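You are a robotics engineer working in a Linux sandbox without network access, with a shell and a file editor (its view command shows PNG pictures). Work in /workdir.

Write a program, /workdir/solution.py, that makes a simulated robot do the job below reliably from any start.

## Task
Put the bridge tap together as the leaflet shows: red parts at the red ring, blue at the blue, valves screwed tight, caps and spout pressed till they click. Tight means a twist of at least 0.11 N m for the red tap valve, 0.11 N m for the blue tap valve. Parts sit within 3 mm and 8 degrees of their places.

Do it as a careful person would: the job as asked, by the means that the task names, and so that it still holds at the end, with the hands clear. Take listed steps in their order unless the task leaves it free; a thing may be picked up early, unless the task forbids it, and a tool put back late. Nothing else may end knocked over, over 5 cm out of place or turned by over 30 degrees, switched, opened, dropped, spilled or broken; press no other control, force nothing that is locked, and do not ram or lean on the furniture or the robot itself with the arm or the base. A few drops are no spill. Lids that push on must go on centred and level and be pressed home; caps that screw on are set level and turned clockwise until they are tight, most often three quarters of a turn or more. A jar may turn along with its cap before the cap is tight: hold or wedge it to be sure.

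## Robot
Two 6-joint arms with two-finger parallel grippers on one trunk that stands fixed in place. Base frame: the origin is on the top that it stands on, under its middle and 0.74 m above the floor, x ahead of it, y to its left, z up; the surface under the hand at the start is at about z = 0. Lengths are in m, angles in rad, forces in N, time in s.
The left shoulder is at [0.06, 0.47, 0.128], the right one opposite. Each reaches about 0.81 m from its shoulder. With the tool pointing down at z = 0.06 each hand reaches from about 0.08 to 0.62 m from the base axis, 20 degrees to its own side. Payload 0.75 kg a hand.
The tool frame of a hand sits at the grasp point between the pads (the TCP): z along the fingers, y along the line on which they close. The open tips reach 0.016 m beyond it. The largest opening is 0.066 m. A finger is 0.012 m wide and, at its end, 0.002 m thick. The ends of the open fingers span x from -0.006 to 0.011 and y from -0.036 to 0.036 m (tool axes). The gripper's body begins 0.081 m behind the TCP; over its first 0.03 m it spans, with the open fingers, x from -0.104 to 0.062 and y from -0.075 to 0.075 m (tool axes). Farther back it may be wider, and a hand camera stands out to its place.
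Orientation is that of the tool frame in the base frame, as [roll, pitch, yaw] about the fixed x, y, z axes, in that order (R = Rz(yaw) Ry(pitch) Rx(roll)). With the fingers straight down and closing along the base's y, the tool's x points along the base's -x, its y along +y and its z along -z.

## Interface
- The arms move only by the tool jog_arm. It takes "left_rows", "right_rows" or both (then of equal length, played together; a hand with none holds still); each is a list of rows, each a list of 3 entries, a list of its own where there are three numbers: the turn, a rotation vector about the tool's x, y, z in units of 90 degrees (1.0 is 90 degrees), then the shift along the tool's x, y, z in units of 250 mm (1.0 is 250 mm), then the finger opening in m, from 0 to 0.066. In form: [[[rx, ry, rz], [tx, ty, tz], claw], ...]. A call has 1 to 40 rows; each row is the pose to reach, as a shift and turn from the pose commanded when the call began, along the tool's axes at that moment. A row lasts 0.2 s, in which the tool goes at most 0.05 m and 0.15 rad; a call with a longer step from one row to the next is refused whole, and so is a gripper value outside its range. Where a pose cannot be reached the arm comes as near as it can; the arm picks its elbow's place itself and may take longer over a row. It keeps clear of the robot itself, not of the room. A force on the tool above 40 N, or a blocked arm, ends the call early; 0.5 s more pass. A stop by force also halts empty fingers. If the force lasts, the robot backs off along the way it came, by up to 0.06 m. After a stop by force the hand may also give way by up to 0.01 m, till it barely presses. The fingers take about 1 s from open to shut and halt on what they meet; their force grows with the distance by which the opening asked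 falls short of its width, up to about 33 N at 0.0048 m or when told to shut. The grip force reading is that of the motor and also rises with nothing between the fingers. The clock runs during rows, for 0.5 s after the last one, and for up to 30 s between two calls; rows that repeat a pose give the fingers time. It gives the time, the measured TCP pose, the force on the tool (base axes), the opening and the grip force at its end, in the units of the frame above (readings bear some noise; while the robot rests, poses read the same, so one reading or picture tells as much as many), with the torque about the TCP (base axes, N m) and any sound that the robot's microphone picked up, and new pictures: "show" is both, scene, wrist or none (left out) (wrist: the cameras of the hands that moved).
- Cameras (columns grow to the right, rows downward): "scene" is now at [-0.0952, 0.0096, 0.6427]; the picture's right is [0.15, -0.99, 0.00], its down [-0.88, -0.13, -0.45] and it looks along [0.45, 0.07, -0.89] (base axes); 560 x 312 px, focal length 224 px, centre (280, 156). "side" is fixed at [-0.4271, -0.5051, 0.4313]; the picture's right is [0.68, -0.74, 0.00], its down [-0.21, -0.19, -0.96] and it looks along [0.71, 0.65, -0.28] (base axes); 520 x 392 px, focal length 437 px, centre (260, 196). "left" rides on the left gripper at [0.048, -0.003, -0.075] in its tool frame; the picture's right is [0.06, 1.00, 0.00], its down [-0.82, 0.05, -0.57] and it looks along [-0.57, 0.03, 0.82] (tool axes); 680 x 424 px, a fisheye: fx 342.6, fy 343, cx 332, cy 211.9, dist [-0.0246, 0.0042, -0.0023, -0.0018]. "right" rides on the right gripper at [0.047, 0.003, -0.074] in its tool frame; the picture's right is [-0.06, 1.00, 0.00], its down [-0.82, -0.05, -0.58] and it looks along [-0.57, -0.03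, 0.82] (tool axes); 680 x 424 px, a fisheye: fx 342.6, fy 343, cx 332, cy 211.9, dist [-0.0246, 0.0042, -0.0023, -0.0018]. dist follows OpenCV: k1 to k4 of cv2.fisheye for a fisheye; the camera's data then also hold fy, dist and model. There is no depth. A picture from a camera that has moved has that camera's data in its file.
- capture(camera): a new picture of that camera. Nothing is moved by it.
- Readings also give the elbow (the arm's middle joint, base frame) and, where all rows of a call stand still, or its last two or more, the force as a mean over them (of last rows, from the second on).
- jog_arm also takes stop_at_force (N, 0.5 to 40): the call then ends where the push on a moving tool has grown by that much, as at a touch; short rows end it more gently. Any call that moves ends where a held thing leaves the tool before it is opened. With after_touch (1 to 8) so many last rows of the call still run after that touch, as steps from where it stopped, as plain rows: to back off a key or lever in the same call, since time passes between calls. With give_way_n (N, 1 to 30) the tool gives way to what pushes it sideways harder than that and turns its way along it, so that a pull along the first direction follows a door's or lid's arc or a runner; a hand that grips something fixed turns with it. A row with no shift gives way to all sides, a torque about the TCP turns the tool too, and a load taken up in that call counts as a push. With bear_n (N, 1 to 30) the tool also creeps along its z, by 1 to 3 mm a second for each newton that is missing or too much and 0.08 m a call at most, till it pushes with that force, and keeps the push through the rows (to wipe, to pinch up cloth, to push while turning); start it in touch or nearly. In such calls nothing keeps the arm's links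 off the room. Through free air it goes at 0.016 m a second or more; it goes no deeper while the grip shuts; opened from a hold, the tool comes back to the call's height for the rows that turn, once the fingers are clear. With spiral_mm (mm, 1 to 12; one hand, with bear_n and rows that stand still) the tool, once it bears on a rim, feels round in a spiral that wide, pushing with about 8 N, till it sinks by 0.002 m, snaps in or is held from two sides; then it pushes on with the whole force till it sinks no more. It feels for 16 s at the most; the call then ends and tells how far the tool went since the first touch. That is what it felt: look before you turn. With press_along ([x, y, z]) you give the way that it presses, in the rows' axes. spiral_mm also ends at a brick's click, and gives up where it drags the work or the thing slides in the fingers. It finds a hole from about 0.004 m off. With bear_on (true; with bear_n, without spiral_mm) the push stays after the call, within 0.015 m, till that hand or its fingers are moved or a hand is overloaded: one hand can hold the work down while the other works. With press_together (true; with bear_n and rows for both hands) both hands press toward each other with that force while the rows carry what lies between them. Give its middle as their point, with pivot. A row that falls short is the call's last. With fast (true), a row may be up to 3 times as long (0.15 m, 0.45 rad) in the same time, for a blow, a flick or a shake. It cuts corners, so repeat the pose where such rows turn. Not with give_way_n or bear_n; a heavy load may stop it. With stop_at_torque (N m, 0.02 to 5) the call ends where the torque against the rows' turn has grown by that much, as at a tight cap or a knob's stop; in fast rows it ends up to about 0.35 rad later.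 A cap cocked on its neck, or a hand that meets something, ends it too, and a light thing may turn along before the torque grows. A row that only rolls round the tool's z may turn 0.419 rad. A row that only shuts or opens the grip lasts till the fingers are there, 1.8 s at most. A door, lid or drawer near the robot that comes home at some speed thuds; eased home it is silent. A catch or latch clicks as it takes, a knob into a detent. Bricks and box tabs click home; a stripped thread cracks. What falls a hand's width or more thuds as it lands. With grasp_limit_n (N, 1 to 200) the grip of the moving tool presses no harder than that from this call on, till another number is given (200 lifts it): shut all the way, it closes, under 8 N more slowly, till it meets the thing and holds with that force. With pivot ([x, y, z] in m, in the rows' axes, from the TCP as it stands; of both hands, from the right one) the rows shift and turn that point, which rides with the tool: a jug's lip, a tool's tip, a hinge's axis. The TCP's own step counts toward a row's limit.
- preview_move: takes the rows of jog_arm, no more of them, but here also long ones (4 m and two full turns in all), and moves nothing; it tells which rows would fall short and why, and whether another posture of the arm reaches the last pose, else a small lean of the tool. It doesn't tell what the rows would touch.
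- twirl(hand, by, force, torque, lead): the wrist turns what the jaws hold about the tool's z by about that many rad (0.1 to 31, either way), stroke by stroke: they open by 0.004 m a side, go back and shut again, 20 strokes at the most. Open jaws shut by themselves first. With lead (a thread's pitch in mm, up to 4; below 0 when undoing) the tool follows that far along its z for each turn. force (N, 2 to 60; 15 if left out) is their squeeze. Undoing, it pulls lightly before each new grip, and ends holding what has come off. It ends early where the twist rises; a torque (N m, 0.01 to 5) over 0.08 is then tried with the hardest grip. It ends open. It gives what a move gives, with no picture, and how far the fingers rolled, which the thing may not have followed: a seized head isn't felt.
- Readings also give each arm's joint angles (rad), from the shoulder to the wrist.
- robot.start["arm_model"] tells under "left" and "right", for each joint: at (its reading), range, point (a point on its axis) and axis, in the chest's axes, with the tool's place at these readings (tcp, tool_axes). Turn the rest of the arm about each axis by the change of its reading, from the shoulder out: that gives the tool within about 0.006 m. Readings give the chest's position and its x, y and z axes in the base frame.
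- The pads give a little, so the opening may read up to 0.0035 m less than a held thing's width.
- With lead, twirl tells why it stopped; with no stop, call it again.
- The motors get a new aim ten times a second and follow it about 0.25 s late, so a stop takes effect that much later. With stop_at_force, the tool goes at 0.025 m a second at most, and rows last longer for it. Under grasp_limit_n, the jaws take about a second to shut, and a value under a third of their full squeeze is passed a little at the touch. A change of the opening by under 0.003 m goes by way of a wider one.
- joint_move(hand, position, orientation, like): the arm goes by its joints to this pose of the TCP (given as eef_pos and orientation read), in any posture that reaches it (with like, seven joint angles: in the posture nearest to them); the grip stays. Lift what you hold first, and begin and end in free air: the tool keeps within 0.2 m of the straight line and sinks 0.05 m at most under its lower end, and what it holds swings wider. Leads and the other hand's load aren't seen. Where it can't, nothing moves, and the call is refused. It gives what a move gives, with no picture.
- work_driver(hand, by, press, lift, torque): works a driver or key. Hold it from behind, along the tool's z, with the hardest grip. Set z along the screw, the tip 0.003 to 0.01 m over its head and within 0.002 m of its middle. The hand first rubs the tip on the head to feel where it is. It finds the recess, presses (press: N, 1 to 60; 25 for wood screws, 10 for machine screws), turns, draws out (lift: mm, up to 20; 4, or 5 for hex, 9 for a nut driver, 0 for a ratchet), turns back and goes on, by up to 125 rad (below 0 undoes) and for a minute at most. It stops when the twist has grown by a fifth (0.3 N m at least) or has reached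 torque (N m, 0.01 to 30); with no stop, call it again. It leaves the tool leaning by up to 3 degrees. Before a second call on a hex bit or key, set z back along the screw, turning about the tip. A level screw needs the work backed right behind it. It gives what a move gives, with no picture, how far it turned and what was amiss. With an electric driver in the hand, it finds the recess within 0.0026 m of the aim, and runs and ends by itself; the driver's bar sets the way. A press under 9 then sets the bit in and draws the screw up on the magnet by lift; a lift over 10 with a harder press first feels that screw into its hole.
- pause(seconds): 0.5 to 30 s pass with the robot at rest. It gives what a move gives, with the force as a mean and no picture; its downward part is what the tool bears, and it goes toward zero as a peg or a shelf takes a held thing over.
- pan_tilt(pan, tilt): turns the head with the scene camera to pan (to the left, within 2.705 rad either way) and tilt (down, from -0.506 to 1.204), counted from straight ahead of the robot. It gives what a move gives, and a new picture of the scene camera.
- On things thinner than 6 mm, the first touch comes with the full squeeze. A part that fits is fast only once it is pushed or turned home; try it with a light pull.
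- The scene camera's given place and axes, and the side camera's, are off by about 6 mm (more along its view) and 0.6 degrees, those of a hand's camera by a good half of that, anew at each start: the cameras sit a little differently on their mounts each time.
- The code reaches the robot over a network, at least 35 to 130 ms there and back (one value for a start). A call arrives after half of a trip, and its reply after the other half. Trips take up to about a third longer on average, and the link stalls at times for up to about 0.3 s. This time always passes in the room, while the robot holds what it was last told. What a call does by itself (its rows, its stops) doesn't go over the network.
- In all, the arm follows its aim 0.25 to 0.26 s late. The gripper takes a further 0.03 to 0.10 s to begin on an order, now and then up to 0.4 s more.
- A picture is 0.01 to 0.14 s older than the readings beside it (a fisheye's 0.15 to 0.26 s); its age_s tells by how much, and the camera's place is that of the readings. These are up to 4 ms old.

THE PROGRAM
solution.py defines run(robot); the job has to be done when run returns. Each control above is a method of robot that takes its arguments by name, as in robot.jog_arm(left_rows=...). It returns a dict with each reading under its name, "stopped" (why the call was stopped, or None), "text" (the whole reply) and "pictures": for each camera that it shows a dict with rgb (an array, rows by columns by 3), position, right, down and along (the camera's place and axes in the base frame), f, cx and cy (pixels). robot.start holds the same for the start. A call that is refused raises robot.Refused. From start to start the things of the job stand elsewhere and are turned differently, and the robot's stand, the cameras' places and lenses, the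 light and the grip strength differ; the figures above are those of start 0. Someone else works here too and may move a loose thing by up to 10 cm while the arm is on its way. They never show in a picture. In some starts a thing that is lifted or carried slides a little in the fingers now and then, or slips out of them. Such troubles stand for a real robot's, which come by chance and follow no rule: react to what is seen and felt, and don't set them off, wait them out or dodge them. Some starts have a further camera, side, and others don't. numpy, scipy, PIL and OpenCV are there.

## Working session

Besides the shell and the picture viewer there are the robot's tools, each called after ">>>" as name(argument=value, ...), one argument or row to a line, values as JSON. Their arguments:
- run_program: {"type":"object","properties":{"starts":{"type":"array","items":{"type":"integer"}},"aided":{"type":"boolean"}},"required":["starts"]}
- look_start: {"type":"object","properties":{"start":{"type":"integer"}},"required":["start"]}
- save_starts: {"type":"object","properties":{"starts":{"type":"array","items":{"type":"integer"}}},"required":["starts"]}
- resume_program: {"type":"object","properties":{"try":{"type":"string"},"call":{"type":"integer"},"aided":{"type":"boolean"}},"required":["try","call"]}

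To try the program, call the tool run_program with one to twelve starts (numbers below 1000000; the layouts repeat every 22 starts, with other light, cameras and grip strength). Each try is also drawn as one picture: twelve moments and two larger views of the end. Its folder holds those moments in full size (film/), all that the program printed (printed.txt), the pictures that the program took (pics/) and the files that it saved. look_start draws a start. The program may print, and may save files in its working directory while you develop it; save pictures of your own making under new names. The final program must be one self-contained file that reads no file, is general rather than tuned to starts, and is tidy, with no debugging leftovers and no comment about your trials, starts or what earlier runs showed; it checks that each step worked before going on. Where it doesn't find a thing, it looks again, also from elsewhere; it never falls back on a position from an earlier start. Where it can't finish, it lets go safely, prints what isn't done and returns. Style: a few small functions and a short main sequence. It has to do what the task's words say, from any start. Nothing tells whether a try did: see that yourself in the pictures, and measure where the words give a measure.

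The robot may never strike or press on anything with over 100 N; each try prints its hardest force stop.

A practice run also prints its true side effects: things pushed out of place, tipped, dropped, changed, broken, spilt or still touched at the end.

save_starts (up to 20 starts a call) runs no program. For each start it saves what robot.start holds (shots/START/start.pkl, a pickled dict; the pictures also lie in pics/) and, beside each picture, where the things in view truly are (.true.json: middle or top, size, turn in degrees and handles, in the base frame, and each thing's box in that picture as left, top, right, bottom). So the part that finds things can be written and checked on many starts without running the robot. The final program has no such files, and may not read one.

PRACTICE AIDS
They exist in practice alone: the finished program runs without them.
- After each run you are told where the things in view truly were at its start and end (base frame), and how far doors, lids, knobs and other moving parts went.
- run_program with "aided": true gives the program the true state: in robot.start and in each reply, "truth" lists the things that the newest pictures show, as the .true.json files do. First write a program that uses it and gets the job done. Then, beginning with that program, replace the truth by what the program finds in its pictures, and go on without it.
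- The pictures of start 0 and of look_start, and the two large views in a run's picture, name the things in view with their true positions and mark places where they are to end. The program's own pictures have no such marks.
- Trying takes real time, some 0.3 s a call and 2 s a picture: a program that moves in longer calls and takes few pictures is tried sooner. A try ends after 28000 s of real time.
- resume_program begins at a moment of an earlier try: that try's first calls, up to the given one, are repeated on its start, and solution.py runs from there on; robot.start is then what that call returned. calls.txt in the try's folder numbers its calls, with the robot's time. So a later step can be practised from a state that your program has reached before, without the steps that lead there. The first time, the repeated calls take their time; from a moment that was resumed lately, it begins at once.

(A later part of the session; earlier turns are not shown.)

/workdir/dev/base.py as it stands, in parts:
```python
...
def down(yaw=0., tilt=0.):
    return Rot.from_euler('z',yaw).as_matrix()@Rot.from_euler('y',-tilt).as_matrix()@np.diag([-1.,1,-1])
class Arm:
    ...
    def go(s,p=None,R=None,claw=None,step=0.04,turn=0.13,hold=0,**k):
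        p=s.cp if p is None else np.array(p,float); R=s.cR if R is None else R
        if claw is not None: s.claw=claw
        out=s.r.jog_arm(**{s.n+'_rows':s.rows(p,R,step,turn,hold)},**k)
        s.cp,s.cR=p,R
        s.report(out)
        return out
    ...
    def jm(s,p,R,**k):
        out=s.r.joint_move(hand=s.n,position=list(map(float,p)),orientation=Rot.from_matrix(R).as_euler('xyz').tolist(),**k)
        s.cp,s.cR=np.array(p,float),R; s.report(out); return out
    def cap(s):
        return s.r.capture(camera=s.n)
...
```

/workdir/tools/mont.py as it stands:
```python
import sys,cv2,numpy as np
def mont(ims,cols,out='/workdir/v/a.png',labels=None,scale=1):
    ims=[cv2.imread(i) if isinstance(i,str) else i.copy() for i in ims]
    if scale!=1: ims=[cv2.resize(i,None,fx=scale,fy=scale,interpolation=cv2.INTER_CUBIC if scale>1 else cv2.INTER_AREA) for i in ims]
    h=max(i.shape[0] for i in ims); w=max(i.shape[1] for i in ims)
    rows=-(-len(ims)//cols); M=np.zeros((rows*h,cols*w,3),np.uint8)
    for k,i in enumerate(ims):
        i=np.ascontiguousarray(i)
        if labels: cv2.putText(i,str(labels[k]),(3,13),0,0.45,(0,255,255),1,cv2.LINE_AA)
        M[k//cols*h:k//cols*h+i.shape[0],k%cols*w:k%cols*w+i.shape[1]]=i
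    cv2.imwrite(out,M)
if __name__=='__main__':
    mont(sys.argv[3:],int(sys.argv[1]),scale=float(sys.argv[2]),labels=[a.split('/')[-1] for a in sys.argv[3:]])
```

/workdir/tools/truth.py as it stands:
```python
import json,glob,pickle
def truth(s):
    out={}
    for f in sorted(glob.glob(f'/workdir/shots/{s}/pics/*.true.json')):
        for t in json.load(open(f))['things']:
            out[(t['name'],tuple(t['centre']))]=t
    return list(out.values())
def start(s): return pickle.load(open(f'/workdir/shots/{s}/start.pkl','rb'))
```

View /workdir/v/b.png

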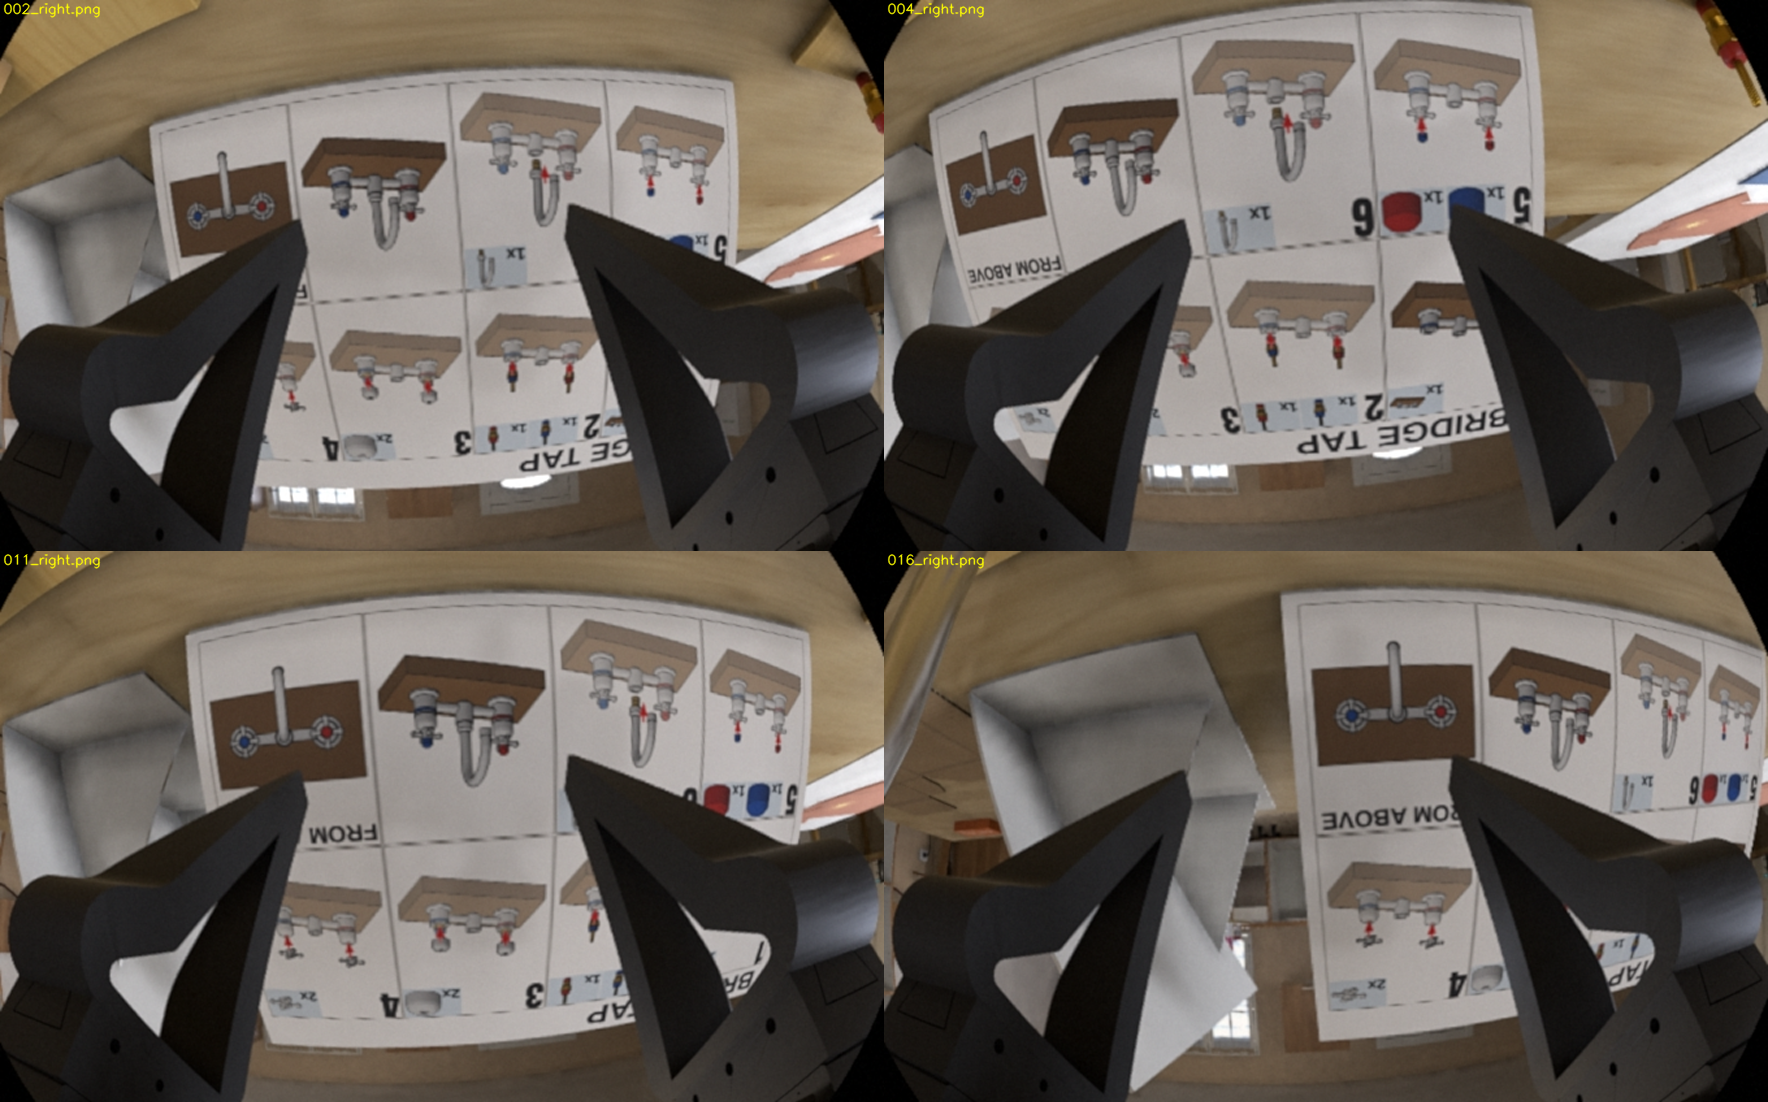

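View /workdir/v/a.png

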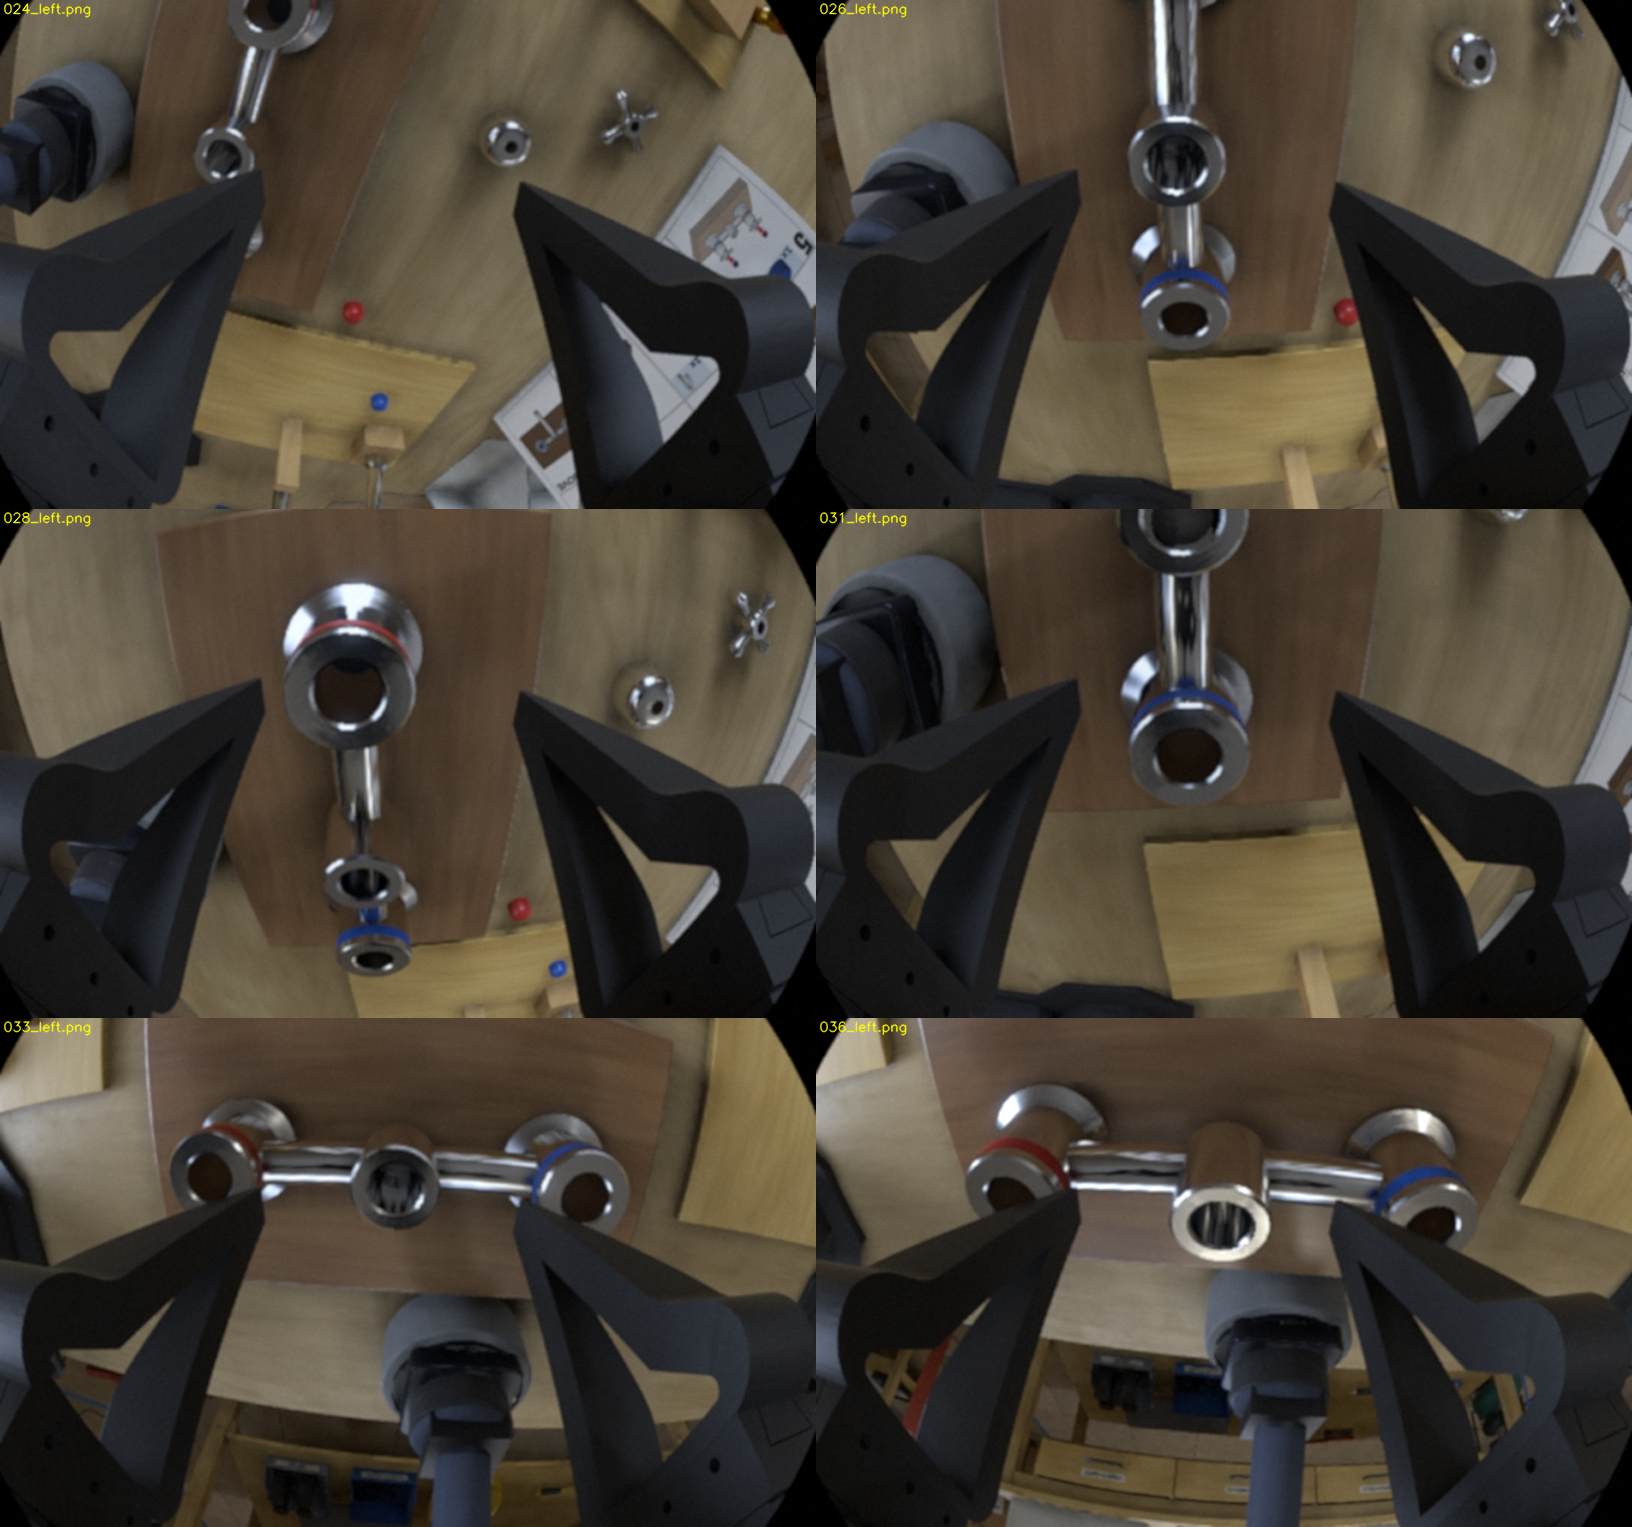

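```bash
cd /workdir; cat > tools/cam.py <<'E'
import numpy as np, cv2
from scipy.spatial.transform import Rotation as Rot
def axes(p):
    R=np.array([p['right'],p['down'],p['along']]).T
    u,_,v=np.linalg.svd(R); return u@v
def projc(p,X):
    X=np.atleast_2d(X)
    if 'dist' in p:
        r=np.hypot(X[:,0],X[:,1])+1e-12; th=np.arctan2(r,X[:,2]); k=p['dist']
        d=th*(1+k[0]*th**2+k[1]*th**4+k[2]*th**6+k[3]*th**8)/r
        return np.c_[p['cx']+p['f']*X[:,0]*d,p['cy']+p['fy']*X[:,1]*d]
    return np.c_[p['cx']+p['f']*X[:,0]/X[:,2],p['cy']+p['f']*X[:,1]/X[:,2]]
def proj(p,X,R=None,t=None):
    R=axes(p) if R is None else R; t=np.array(p['position']) if t is None else t
    return projc(p,(np.atleast_2d(X)-t)@R)
def rayc(p,uv):
    uv=np.atleast_2d(uv).astype(float)
    x=(uv[:,0]-p['cx'])/p['f']; y=(uv[:,1]-p['cy'])/p.get('fy',p['f'])
    if 'dist' not in p:
        v=np.c_[x,y,np.ones_like(x)]; return v/np.linalg.norm(v,axis=1,keepdims=True)
    d=np.hypot(x,y)+1e-12; th=d.copy(); k=p['dist']
    for _ in range(8): th=d/(1+k[0]*th**2+k[1]*th**4+k[2]*th**6+k[3]*th**8)
    return np.c_[x/d*np.sin(th),y/d*np.sin(th),np.cos(th)]
E
cat > tools/a1.py <<'E'
import sys; sys.path.insert(0,'/workdir/tools')
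from truth import *; from cam import *
from scipy.optimize import least_squares
import itertools
np.set_printoptions(precision=1,suppress=True,linewidth=170)
for cam in ['scene','left','right']:
  for s in range(0,40,2 if cam!='scene' else 5):
    d=start(s); p=d['pictures'][cam]; H,W=p['rgb'].shape[:2]
    T=[t for t in json.load(open(f'shots/{s}/pics/000_{cam}.true.json'))['things'] if 'size' in t and 'box' in t and t['tilt']==0 and max(t['size'])<0.2 and t['box'][0]>0 and t['box'][1]>0 and t['box'][2]<W-1 and t['box'][3]<H-1]
    if len(T)<4: continue
    R0=axes(p)
    def res(x):
        R=Rot.from_rotvec(x[:3]).as_matrix()@R0; o=[]
        for t in T:
            C=np.array(list(itertools.product([-.5,.5],repeat=3)))*t['size']
            C=Rot.from_euler('z',t['yaw'],degrees=True).apply(C)+t['centre']
            uv=proj(p,C,R,p['position']+x[3:]); b=np.array(t['box'])
            o+=list((uv.min(0)+uv.max(0))/2-(b[:2]+b[2:])/2)
        return o
    r=least_squares(res,np.zeros(6),loss='soft_l1')
    print(cam,s,len(T),'rot',np.degrees(r.x[:3]),'pos',r.x[3:]*1e3,'rms %.2f -> %.2f'%(np.sqrt(np.mean(np.square(res(np.zeros(6))))),np.sqrt(np.mean(r.fun**2))))
E
python3 tools/a1.py
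```

```text
scene 0 9 rot [-0.7 -1.1 -0.4] pos [-22.    7.7   3.4] rms 1.45 -> 0.54
scene 5 8 rot [ 0.1 -0.5  0. ] pos [0.1 5.3 5.3] rms 2.45 -> 0.47
scene 10 7 rot [-0.4 -0.8 -0.8] pos [-10.7  -3.5  -1.2] rms 3.30 -> 0.76
scene 15 8 rot [-0.3 -0.5 -0.2] pos [-21.5  -1.1  -0.1] rms 3.20 -> 0.47
scene 20 7 rot [-0.2 -2.6 -0.3] pos [-31.7  -2.3 -10. ] rms 1.62 -> 0.30
scene 25 7 rot [-1.6 -2.1 -0.4] pos [-12.3  16.2 -14.4] rms 2.04 -> 0.28
scene 30 8 rot [ 0.8 -1.5 -0.2] pos [-22.9  -9.9  -8.2] rms 1.36 -> 0.87
scene 35 9 rot [-0.7 -2.  -0.5] pos [-23.7   5.4  -7.6] rms 1.95 -> 0.36
left 0 4 rot [7.4 3.3 2.5] pos [ 36.1 -23.8  20.2] rms 20.45 -> 0.65
left 4 4 rot [ 3.8 -1.7 -1.7] pos [ -4.9 -10.5  -8.7] rms 5.43 -> 0.72
left 8 5 rot [-1.8  0.9 -1.8] pos [-1.5  6.   8. ] rms 8.03 -> 0.64
left 12 6 rot [-3.2 -1.  -2.6] pos [-5.2 -1.3  7.6] rms 16.42 -> 3.77
left 18 6 rot [-1.5 -2.1  1.1] pos [-12.7   5.1  -0.9] rms 4.92 -> 1.12
left 22 5 rot [6.1 2.9 2.8] pos [ 37.4 -23.   13.2] rms 18.55 -> 0.31
left 24 4 rot [ 6.  -2.6  4.8] pos [ 17.5 -29.  -32.8] rms 8.50 -> 1.88
left 26 4 rot [ 4.1 -2.  -2.6] pos [ -5.7  -9.9 -16.5] rms 4.89 -> 0.86
left 30 4 rot [-2.   0.7 -1.5] pos [-5.5  9.9 -4. ] rms 7.98 -> 0.47
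left 34 5 rot [-3.8 -1.8 -2.8] pos [-6.3  1.3  5.6] rms 18.30 -> 0.77
left 36 5 rot [ 1.6 -0.5  0.2] pos [-0.2 -6.3 10.4] rms 6.09 -> 1.81
right 0 6 rot [ 2.6 -4.1 -1.1] pos [-30.7  -3.4   1.5] rms 11.67 -> 1.69
right 4 6 rot [ 5.8 -1.3 -1.5] pos [-28.9 -14.6   5.9] rms 22.11 -> 4.15
right 8 4 rot [ 5.4  6.7 -5.7] pos [ 19.4 -13.   19.1] rms 21.88 -> 0.93
right 14 5 rot [ -1.2 -12.   -1.2] pos [-42.6   3.3 -21. ] rms 12.39 -> 0.86
right 22 4 rot [ 3.7  1.6 -0.3] pos [10.7 -9.6 -2. ] rms 10.63 -> 0.47
right 24 4 rot [ 4.9  4.1 -1.1] pos [ 11.6 -23.7  13.8] rms 10.54 -> 4.08
right 26 6 rot [ 4.9  3.7 -1.4] pos [-0.7 -2.2  3.8] rms 20.52 -> 0.88
right 34 4 rot [-2.5 -5.6 -4.8] pos [-19.6  23.1  -4. ] rms 16.84 -> 0.78
right 36 5 rot [  0.5 -11.9  -0.5] pos [-44.6  -3.6 -23.7] rms 11.90 -> 1.98
```

```bash
cd /workdir; cat > dev/e2.py <<'E'
def main(r):
    L,Rr=Arm(r,'left'),Arm(r,'right')
    Rr.jm([0.30,-0.12,0.26],down(0))
    # spout
    Rr.go([0.30,-0.29,0.26],down(0),hold=1); Rr.cap()
    Rr.go([0.325,-0.28,0.23],down(-1.5),hold=1); Rr.cap()
    Rr.go([0.325,-0.20,0.20],down(-1.5),hold=1); Rr.cap()
    Rr.go([0.325,-0.17,0.13],down(-1.5,0.3),hold=1); Rr.cap()
    Rr.go([0.275,-0.093,0.06],down(-1.5,0.),hold=1); Rr.cap()
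    Rr.go([0.275,-0.085,0.03],down(-1.5,0.),hold=1); Rr.cap()
    Rr.go([0.275,-0.085,0.03],down(-1.5,0.4),hold=1); Rr.cap()
    Rr.go([0.275,-0.085,0.26],down(0,0),hold=1)
    Rr.go([0.30,-0.42,0.26],down(1.5,0),hold=1); Rr.cap()
    Rr.go([0.33,-0.42,0.12],down(1.5,0.6),hold=1); Rr.cap()
    L.jm([0.324,0.28,0.2],down(-1.2))
    L.go([0.324,0.265,0.11],hold=1); L.cap()
    L.go([0.324,0.262,0.06],hold=1); L.cap()
    L.go([0.318,0.278,0.06],down(-1.2,0.6),hold=1); L.cap()
    L.go([0.318,0.278,0.14],down(-1.2,0.),hold=1)
    for c in ([0.395,0.165],[0.309,0.101]):
        c=np.array(c); u=np.array([np.cos(-1.2),np.sin(-1.2)])
        L.go([*c,0.14],down(-1.2),hold=1)
        L.go([*(c+0.025*u),0.045],hold=1); L.cap()
        L.go([*(c-0.0*u),0.045],hold=1); L.cap()
        L.go([*(c-0.01*u),0.05],down(-1.2,0.4),hold=1); L.cap()
        L.go([*c,0.14],down(-1.2),hold=1)
    p=np.array([0.26,0.0,0.16]); L.go(p)
    for ax in range(3):
        for d in (2,2,2,2,2,2,-1,-1,-1,-1,-2,-2,-2,-2,-2,-2,1,1,1,1):
            p=p.copy(); p[ax]+=d*1e-3; L.go(p)
E
cat dev/base.py dev/e2.py > solution.py
```

```text
(no output)
```

>>> run_program(
  starts=[0],
)

```text
start 0: the program ran to its end; ended at 97 s after 105 calls; force stops 0; side effects: none; picture: runs/004_start0/film.png
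truly, at the start (base frame, m): bridge tap body middle [0.146, 0.053, 0.047], turned -87.0 degrees; valve shroud middle [0.224, 0.405, 0.022], turned -171.0 degrees; cross head middle [0.395, 0.165, 0.01], turned -121.0 degrees; valve shroud middle [0.309, 0.101, 0.013], turned 78.0 degrees; cross head middle [0.239, 0.546, 0.01], turned 67.0 degrees; red tap valve middle [0.463, 0.338, 0.05], turned 130.0 degrees; red index cap middle [0.273, -0.093, 0.008], turned 113.0 degrees; blue tap valve middle [0.324, 0.258, 0.05], turned 72.0 degrees; blue index cap middle [0.346, -0.204, 0.017], turned 106.0 degrees; swan neck spout middle [0.325, -0.292, 0.102], turned -87.0 degrees; bridge tap parts board middle [0.325, 0.375, 0.021], turned -90.0 degrees; bridge tap parts board middle [0.281, -0.254, 0.05], turned -87.0 degrees; bridge tap leaflet middle [0.607, 0.0, 0.133], turned -90.0 degrees
truly, at the end (base frame, m): bridge tap body middle [0.146, 0.053, 0.047], turned -87.0 degrees; valve shroud middle [0.224, 0.405, 0.022], turned -171.0 degrees; cross head middle [0.395, 0.165, 0.01], turned -121.0 degrees; valve shroud middle [0.309, 0.101, 0.013], turned 78.0 degrees; cross head middle [0.239, 0.546, 0.01], turned 67.0 degrees; red tap valve middle [0.463, 0.338, 0.05], turned 130.0 degrees; red index cap middle [0.273, -0.093, 0.008], turned 113.0 degrees; blue tap valve middle [0.324, 0.258, 0.05], turned 72.0 degrees; blue index cap middle [0.346, -0.204, 0.017], turned 106.0 degrees; swan neck spout middle [0.325, -0.292, 0.102], turned -87.0 degrees; bridge tap parts board middle [0.281, -0.254, 0.05], turned -87.0 degrees; brown spares box left lid wing middle [0.439, -0.609, 0.002], turned to 0.0 degrees (shut 90.0, open 0.0); brown spares box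 tuck flap middle [0.56, -0.518, 0.002], turned to -0.0 degrees (shut 90.0, open 0.0); brown spares box lid middle [0.56, -0.611, 0.002], turned to -0.0 degrees (shut 90.0, open 0.0); brown spares box left back ear middle [0.425, -0.708, 0.002], turned to 0.0 degrees (shut 90.0, open 0.0); bridge tap leaflet middle [0.607, 0.0, 0.133], turned -90.0 degrees
truly, parts that move: brown spares box tuck flap turns from 90 (shut) to 0 (open) degrees: -0 at the start, -0 to -0 on the way, -0 at the end; brown spares box left lid wing turns from 90 (shut) to 0 (open) degrees: 0 at the start, 0 to 0 on the way, 0 at the end; brown spares box left back ear turns from 90 (shut) to 0 (open) degrees: 0 at the start, 0 to 0 on the way, 0 at the end; brown spares box lid turns from 90 (shut) to 0 (open) degrees: -0 at the start, -0 to -0 on the way, -0 at the end; brown spares box back wall turns from 90 (shut) to 0 (open) degrees: -0 at the start, -0 to -0 on the way, -0 at the end
  0.77 -0.03] F [-2.6, 5.5, -5.6] T [-0.27, -0.07, 0.03] w 0.0659 0.2 None
90 left t 84.8 cmd [ 0.26 -0.    0.17] err mm [ -1.4   0.8 -16.3] deg [ 1.84  0.81 -0.03] F [-1.9, 3.9, -4.8] T [-0.29, -0.1, -0.01] w 0.0659 0.2 None
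91 left t 85.6 cmd [ 0.26  -0.     0.172] err mm [ -1.2   0.8 -17.6] deg [ 1.73  0.77 -0.03] F [-0.4, 1.0, -4.6] T [-0.32, -0.12, -0.01] w 0.0659 0.1 None
92 left t 86.4 cmd [ 0.26  -0.     0.171] err mm [ -1.2   0.4 -15.6] deg [ 1.62  0.73 -0.03] F [-3.4, 7.9, -5.6] T [-0.28, -0.13, 0.0] w 0.0659 0.0 None
93 left t 87.2 cmd [ 0.26 -0.    0.17] err mm [ -1.1   0.3 -14.4] deg [ 1.62  0.73 -0.03] F [1.6, -6.8, 1.2] T [0.15, 0.06, 0.03] w 0.0659 0.1 None
94 left t 88.1 cmd [ 0.26  -0.     0.169] err mm [ -1.    0.  -13.4] deg [ 1.52  0.69 -0.03] F [4.9, -10.5, 2.7] T [0.28, 0.08, 0.04] w 0.0659 0.0 None
95 left t 88.9 cmd [ 0.26  -0.     0.168] err mm [ -1.    0.1 -12.4] deg [ 1.46  0.67 -0.03] F [3.9, -10.1, 2.5] T [0.25, 0.15, 0.0] w 0.0659 0.2 None
96 left t 89.7 cmd [ 0.26  -0.     0.166] err mm [ -0.9   0.2 -13.7] deg [ 1.68  0.75 -0.03] F [5.8, -14.7, 4.2] T [0.27, 0.13, 0.03] w 0.0659 0.0 None
97 left t 90.5 cmd [ 0.26  -0.     0.164] err mm [ -1.1   0.7 -15. ] deg [1.73 0.77 0.08] F [7.1, -15.9, 3.7] T [0.24, 0.15, 0.03] w 0.0659 0.0 None
98 left t 91.3 cmd [ 0.26  -0.     0.162] err mm [ -1.    0.1 -13.9] deg [1.57 0.71 0.08] F [5.3, -14.0, 3.6] T [0.29, 0.15, -0.01] w 0.0659 0.1 None
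99 left t 92.2 cmd [ 0.26 -0.    0.16] err mm [ -1.    0.5 -14.7] deg [1.62 0.73 0.02] F [7.0, -15.4, 3.6] T [0.27, 0.14, 0.01] w 0.0659 0.1 None
100 left t 93.0 cmd [ 0.26  -0.     0.158] err mm [ -0.8   0.  -12.7] deg [ 1.46  0.67 -0.03] F [6.0, -13.8, 3.5] T [0.28, 0.12, 0.04] w 0.0659 0.0 None
101 left t 93.8 cmd [ 0.26  -0.     0.156] err mm [ -1.    0.6 -14.6] deg [ 1.62  0.73 -0.03] F [6.5, -15.4, 3.2] T [0.23, 0.15, 0.01] w 0.0659 0.1 None
102 left t 94.7 cmd [ 0.26  -0.     0.157] err mm [ -1.    0.7 -15.6] deg [ 1.62  0.73 -0.03] F [3.8, -8.5, 0.7] T [0.09, 0.06, -0.03] w 0.0659 0.0 None
103 left t 95.5 cmd [ 0.26  -0.     0.158] err mm [ -1.2   1.1 -16.3] deg [ 1.73  0.77 -0.03] F [0.2, -0.4, -3.0] T [-0.29, -0.14, 0.0] w 0.0659 0.0 None
104 left t 96.3 cmd [ 0.26  -0.     0.159] err mm [ -1.2   1.1 -17.1] deg [ 1.73  0.77 -0.03] F [0.0, -0.4, -3.8] T [-0.27, -0.14, 0.0] w 0.0659 0.1 None
105 left t 97.1 cmd [ 0.26 -0.    0.16] err mm [ -1.3   1.3 -16. ] deg [ 1.73  0.77 -0.03] F [-3.4, 5.7, -5.5] T [-0.3, -0.1, -0.02] w 0.0659 0.0 None
```

```bash
cd /workdir; cut -c1-125 runs/004_start0/printed.txt | sed 's/ t [0-9.]* / /' | head -70; cd runs/004_start0/pics; python3 /workdir/tools/mont.py 3 0.95 $(ls *_right.png | tail -n +2); cp /workdir/v/a.png /workdir/v/b.png;  python3 /workdir/tools/mont.py 3 0.95 $(ls *_left.png | tail -n +2)
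```

```text
1 right cmd [ 0.3  -0.12  0.26] err mm [  1.9   2.9 -11.9] deg [-1.47  0.97  0.1 ] F [10.7, 15.0, 6.7] T [-0.3, 0.08, -
2 right cmd [ 0.3  -0.29  0.26] err mm [-0.2  1.4 -6.6] deg [-0.72  0.97  0.1 ] F [8.2, 6.7, 5.9] T [-0.17, 0.18, 0.01]
4 right cmd [ 0.325 -0.28   0.23 ] err mm [-0.7  0.2 -2.2] deg [-0.44  0.46  0.42] F [-0.8, 0.4, 3.1] T [-0.18, 0.14, 0
6 right cmd [ 0.325 -0.2    0.2  ] err mm [-2.6 -4.2 -5.8] deg [-0.86  0.83  0.13] F [-7.2, -7.8, -2.9] T [-0.3, 0.15, 
8 right cmd [ 0.325 -0.17   0.13 ] err mm [-1.7 -3.3 -5.9] deg [-0.46  0.71  0.31] F [-7.8, -9.6, -2.9] T [0.24, -0.07,
10 right cmd [ 0.275 -0.093  0.06 ] err mm [ 2.1 -1.1 -3.6] deg [-0.53  0.23  0.14] F [0.8, 2.9, 4.6] T [-0.29, 0.11, 
12 right cmd [ 0.275 -0.085  0.03 ] err mm [ 7.1 -2.5  0.7] deg [-0.11 -0.1  -0.55] F [1.8, -1.2, 9.6] T [-0.21, 0.48,
14 right cmd [ 0.275 -0.085  0.03 ] err mm [11.3 -6.6  1.5] deg [-0.06  0.08 -0.59] F [-0.4, -10.6, 8.7] T [0.52, 0.44
16 right cmd [ 0.275 -0.085  0.26 ] err mm [ -0.3   0.6 -15.6] deg [-2.04  0.98 -0.19] F [-1.4, -1.5, -6.7] T [0.2, -0
17 right cmd [ 0.3  -0.42  0.26] err mm [ 1.6  0.8 -4.2] deg [-0.35  0.69 -0.03] F [8.3, 2.7, 5.0] T [0.01, 0.02, -0.0
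19 right cmd [ 0.33 -0.42  0.12] err mm [ 0.7 -0.9  0.7] deg [-0.37  0.44  0.02] F [1.3, -1.1, 5.4] T [0.06, 0.22, 0.2
21 left cmd [0.324 0.28  0.2  ] err mm [ 0.9  0.7 -7.1] deg [0.69 1.23 0.15] F [8.2, -6.2, 2.8] T [0.24, 0.16, 0.01] w
22 left cmd [0.324 0.265 0.11 ] err mm [ 0.5  0.5 -1.4] deg [ 0.15  0.4  -0.03] F [0.9, -0.4, 4.9] T [0.23, 0.17, -0.0
24 left cmd [0.324 0.262 0.06 ] err mm [ 1.6  1.8 -0.7] deg [ 0.15  0.4  -0.03] F [0.6, -0.7, 4.5] T [0.25, 0.16, -0.0
26 left cmd [0.318 0.278 0.06 ] err mm [-1.4  0.  -5.4] deg [ 0.49  1.09 -0.2 ] F [8.1, -3.3, -3.8] T [-0.01, 0.14, -0
28 left cmd [0.318 0.278 0.14 ] err mm [-1.7  3.4 -3.9] deg [ 0.36  0.67 -0.03] F [-6.6, 5.3, -2.9] T [-0.27, -0.18, 0
29 left cmd [0.395 0.165 0.14 ] err mm [-2.7  1.9 -6.9] deg [ 0.61  0.64 -0.26] F [-9.5, 8.1, -3.2] T [-0.22, -0.18, -
30 left cmd [0.4041 0.1417 0.045 ] err mm [ 0.2411  2.401  -3.3   ] deg [ 0.47  0.53 -0.03] F [-0.1, 0.4, 3.0] T [0.21
32 left cmd [0.395 0.165 0.045] err mm [ -2.5   1.2 -14.7] deg [1.33 1.48 0.04] F [10.2, -10.6, -3.0] T [0.19, 0.24, 0
34 left cmd [0.3914 0.1743 0.05  ] err mm [ -3.1764   1.8796 -12.8   ] deg [ 1.37  1.54 -0.24] F [9.8, -7.4, -2.6] T [
36 left cmd [0.395 0.165 0.14 ] err mm [-1.9  1.5 -7.3] deg [ 0.61  0.64 -0.15] F [-9.2, 8.2, -3.5] T [-0.27, -0.17, 0
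37 left cmd [0.309 0.101 0.14 ] err mm [ -0.6   1.1 -13.6] deg [ 1.67  0.93 -0.32] F [4.8, -8.0, -2.7] T [-0.14, -0.14
38 left cmd [0.3181 0.0777 0.045 ] err mm [ 0.8411  2.201  -3.3   ] deg [ 0.71  0.24 -0.15] F [0.7, -0.5, 3.8] T [0.25
40 left cmd [0.309 0.101 0.045] err mm [ -2.2   2.9 -15.1] deg [ 1.75  1.02 -0.03] F [8.0, -12.2, -3.6] T [0.28, 0.09,
42 left cmd [0.3054 0.1103 0.05  ] err mm [ -2.8764   2.4796 -12.6   ] deg [ 1.6   1.11 -0.05] F [6.0, -9.0, -3.3] T [
44 left cmd [0.309 0.101 0.14 ] err mm [-2.2  2.6 -6.2] deg [ 0.55  0.49 -0.15] F [-7.0, 11.2, -3.1] T [-0.32, -0.14, 
45 left cmd [0.26 0.   0.16] err mm [-3.1  1.7 -7.8] deg [ 0.72  0.37 -0.32] F [-5.5, 13.8, -3.7] T [-0.23, -0.13, -0.
46 left cmd [0.262 0.    0.16 ] err mm [-2.7  0.8 -7.1] deg [ 0.71  0.38 -0.03] F [-6.9, 15.9, -4.5] T [-0.31, -0.07, 
47 left cmd [0.264 0.    0.16 ] err mm [-2.7  1.  -6.8] deg [ 0.71  0.38 -0.03] F [-6.2, 14.9, -4.4] T [-0.25, -0.04, 
48 left cmd [0.266 0.    0.16 ] err mm [-3.4  0.9 -7.4] deg [ 0.71  0.38 -0.03] F [-7.6, 15.5, -5.1] T [-0.25, -0.1, 0
49 left cmd [0.268 0.    0.16 ] err mm [-2.9  1.3 -8. ] deg [ 0.82  0.42 -0.03] F [-7.1, 15.0, -3.2] T [-0.17, -0.06, 
50 left cmd [0.27 0.   0.16] err mm [-2.7  1.  -7.9] deg [ 0.71  0.38 -0.03] F [-7.6, 15.2, -4.4] T [-0.27, -0.09, 0.0
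51 left cmd [0.272 0.    0.16 ] err mm [-2.7  0.2 -7.6] deg [ 0.71  0.38 -0.03] F [-7.4, 15.8, -4.9] T [-0.26, -0.09, 
52 left cmd [0.271 0.    0.16 ] err mm [-1.7  0.1 -7.5] deg [ 0.71  0.38 -0.03] F [-1.2, 1.9, 0.9] T [-0.07, -0.02, -0
53 left cmd [0.27 0.   0.16] err mm [-0.7  0.2 -7.7] deg [ 0.71  0.38 -0.03] F [-1.0, 2.3, 0.9] T [-0.06, 0.02, -0.04]
54 left cmd [0.269 0.    0.16 ] err mm [ 0.3  0.2 -7.8] deg [ 0.71  0.38 -0.03] F [2.1, -1.5, 3.4] T [0.09, 0.08, 0.02
55 left cmd [0.268 0.    0.16 ] err mm [ 1.2  0.7 -9.5] deg [ 0.98  0.48 -0.03] F [4.0, -8.4, 3.3] T [0.28, 0.14, 0.0]
56 left cmd [0.266 0.    0.16 ] err mm [  0.8   0.1 -10.5] deg [ 1.09  0.52 -0.03] F [5.7, -11.8, 3.3] T [0.26, 0.12, 
57 left cmd [0.264 0.    0.16 ] err mm [  0.7   0.8 -14.3] deg [ 1.46  0.67 -0.03] F [6.8, -14.7, 2.6] T [0.19, 0.1, -
58 left cmd [0.262 0.    0.16 ] err mm [  1.7   0.6 -14.4] deg [ 1.46  0.67 -0.03] F [5.8, -13.6, 3.6] T [0.12, 0.09, 
59 left cmd [0.26 0.   0.16] err mm [  0.9   0.8 -16.5] deg [ 1.84  0.81 -0.03] F [8.2, -16.4, 3.4] T [0.22, 0.15, -0.
60 left cmd [0.258 0.    0.16 ] err mm [  1.5   0.6 -16.9] deg [ 1.89  0.83 -0.03] F [7.8, -19.8, 3.4] T [0.27, 0.1, 0
61 left cmd [0.256 0.    0.16 ] err mm [  1.8   1.1 -18.4] deg [ 2.1   0.91 -0.03] F [8.8, -20.6, 2.3] T [0.26, 0.15, 
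62 left cmd [0.257 0.    0.16 ] err mm [  0.4   1.1 -18.9] deg [ 2.1   0.91 -0.03] F [2.6, -4.9, -2.5] T [-0.05, 0.03,
63 left cmd [0.258 0.    0.16 ] err mm [ -0.6   1.  -18.7] deg [ 2.1   0.91 -0.03] F [2.9, -6.7, -1.9] T [0.09, 0.12, 
64 left cmd [0.259 0.    0.16 ] err mm [ -1.5   1.  -18.5] deg [ 2.05  0.89 -0.03] F [0.4, -1.1, -3.6] T [-0.03, -0.03
65 left cmd [0.26 0.   0.16] err mm [ -2.6   1.2 -18.4] deg [ 2.05  0.89 -0.03] F [-0.5, -1.0, -3.1] T [-0.03, -0.01, 
66 left cmd [0.26  0.002 0.16 ] err mm [ -1.5  -0.5 -17.9] deg [ 2.05  0.89 -0.03] F [7.8, -18.6, 2.4] T [0.19, 0.12, 
67 left cmd [0.26  0.004 0.16 ] err mm [ -1.7  -0.5 -18.3] deg [ 2.1   0.91 -0.03] F [8.4, -20.5, 2.7] T [0.24, 0.16, 
68 left cmd [0.26  0.006 0.16 ] err mm [ -1.5  -1.2 -17.8] deg [ 2.05  0.89 -0.03] F [8.0, -19.5, 2.4] T [0.28, 0.13, 
69 left cmd [0.26  0.008 0.16 ] err mm [ -1.4  -0.5 -18.2] deg [ 2.05  0.89 -0.03] F [8.9, -19.2, 2.5] T [0.26, 0.17, 
70 left cmd [0.26 0.01 0.16] err mm [ -1.3  -0.3 -17. ] deg [ 2.05  0.89 -0.03] F [8.1, -19.0, 3.0] T [0.27, 0.13, 0.0
71 left cmd [0.26  0.012 0.16 ] err mm [ -1.2   0.1 -17.3] deg [ 2.05  0.89 -0.03] F [8.3, -18.9, 2.3] T [0.28, 0.13, 
72 left cmd [0.26  0.011 0.16 ] err mm [ -1.2   1.3 -17.2] deg [ 2.05  0.89 -0.03] F [3.0, -7.3, -0.8] T [0.2, 0.12, -
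73 left cmd [0.26 0.01 0.16] err mm [ -1.2   2.2 -17.1] deg [ 2.05  0.89 -0.03] F [2.5, -7.5, -0.6] T [0.2, 0.11, 0.01
74 left cmd [0.26  0.009 0.16 ] err mm [ -1.2   3.2 -16.9] deg [ 2.05  0.89 -0.03] F [-0.1, 2.9, -3.2] T [-0.09, -0.02
75 left cmd [0.26  0.008 0.16 ] err mm [ -0.4   3.  -14.4] deg [ 1.57  0.71 -0.03] F [-3.3, 6.6, -5.3] T [-0.22, -0.08
76 left cmd [0.26  0.006 0.16 ] err mm [-0.6  2.3 -8.8] deg [ 0.98  0.48 -0.03] F [-6.2, 13.0, -3.2] T [-0.29, -0.12, 
77 left cmd [0.26  0.004 0.16 ] err mm [ 0.1  3.1 -8.3] deg [ 0.93  0.46 -0.03] F [-6.4, 14.8, -3.4] T [-0.3, -0.08, -
78 left cmd [0.26  0.002 0.16 ] err mm [ 0.   3.  -7.6] deg [0.93 0.46 0.02] F [-6.5, 15.5, -3.8] T [-0.32, -0.12, 0.0
79 left cmd [ 0.26 -0.    0.16] err mm [-0.7  2.6 -8.2] deg [ 0.93  0.46 -0.03] F [-6.2, 15.2, -4.6] T [-0.32, -0.11, 
80 left cmd [ 0.26  -0.002  0.16 ] err mm [-1.   2.2 -7.8] deg [ 0.93  0.46 -0.03] F [-6.5, 15.0, -5.0] T [-0.26, -0.1
81 left cmd [ 0.26  -0.004  0.16 ] err mm [ 0.2  1.5 -7.8] deg [0.82 0.42 0.02] F [-6.1, 16.4, -4.0] T [-0.26, -0.1, -
82 left cmd [ 0.26  -0.003  0.16 ] err mm [ 0.2  0.4 -7.6] deg [ 0.82  0.42 -0.03] F [-5.8, 16.4, -4.5] T [-0.29, -0.1
83 left cmd [ 0.26  -0.002  0.16 ] err mm [ 0.2 -0.7 -7.7] deg [ 0.82  0.42 -0.03] F [1.5, -2.8, 3.2] T [0.26, 0.12, -
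84 left cmd [ 0.26  -0.001  0.16 ] err mm [ -0.2  -0.4 -12.2] deg [ 1.3   0.6  -0.03] F [4.6, -10.4, 4.1] T [0.28, 0.1
85 left cmd [ 0.26 -0.    0.16] err mm [ -0.7  -0.7 -13.2] deg [ 1.46  0.67 -0.03] F [6.0, -12.8, 4.6] T [0.27, 0.13, 
86 left cmd [ 0.26  -0.     0.162] err mm [ -0.8  -0.5 -15.1] deg [ 1.57  0.71 -0.03] F [-1.0, 3.1, -3.8] T [-0.28, -0
87 left cmd [ 0.26  -0.     0.164] err mm [ -1.1   0.3 -16.8] deg [ 1.73  0.77 -0.03] F [-1.3, 3.6, -4.2] T [-0.29, -0
88 left cmd [ 0.26  -0.     0.166] err mm [ -1.2   0.7 -17.9] deg [ 1.84  0.81 -0.03] F [-2.3, 4.2, -5.1] T [-0.27, -0
```

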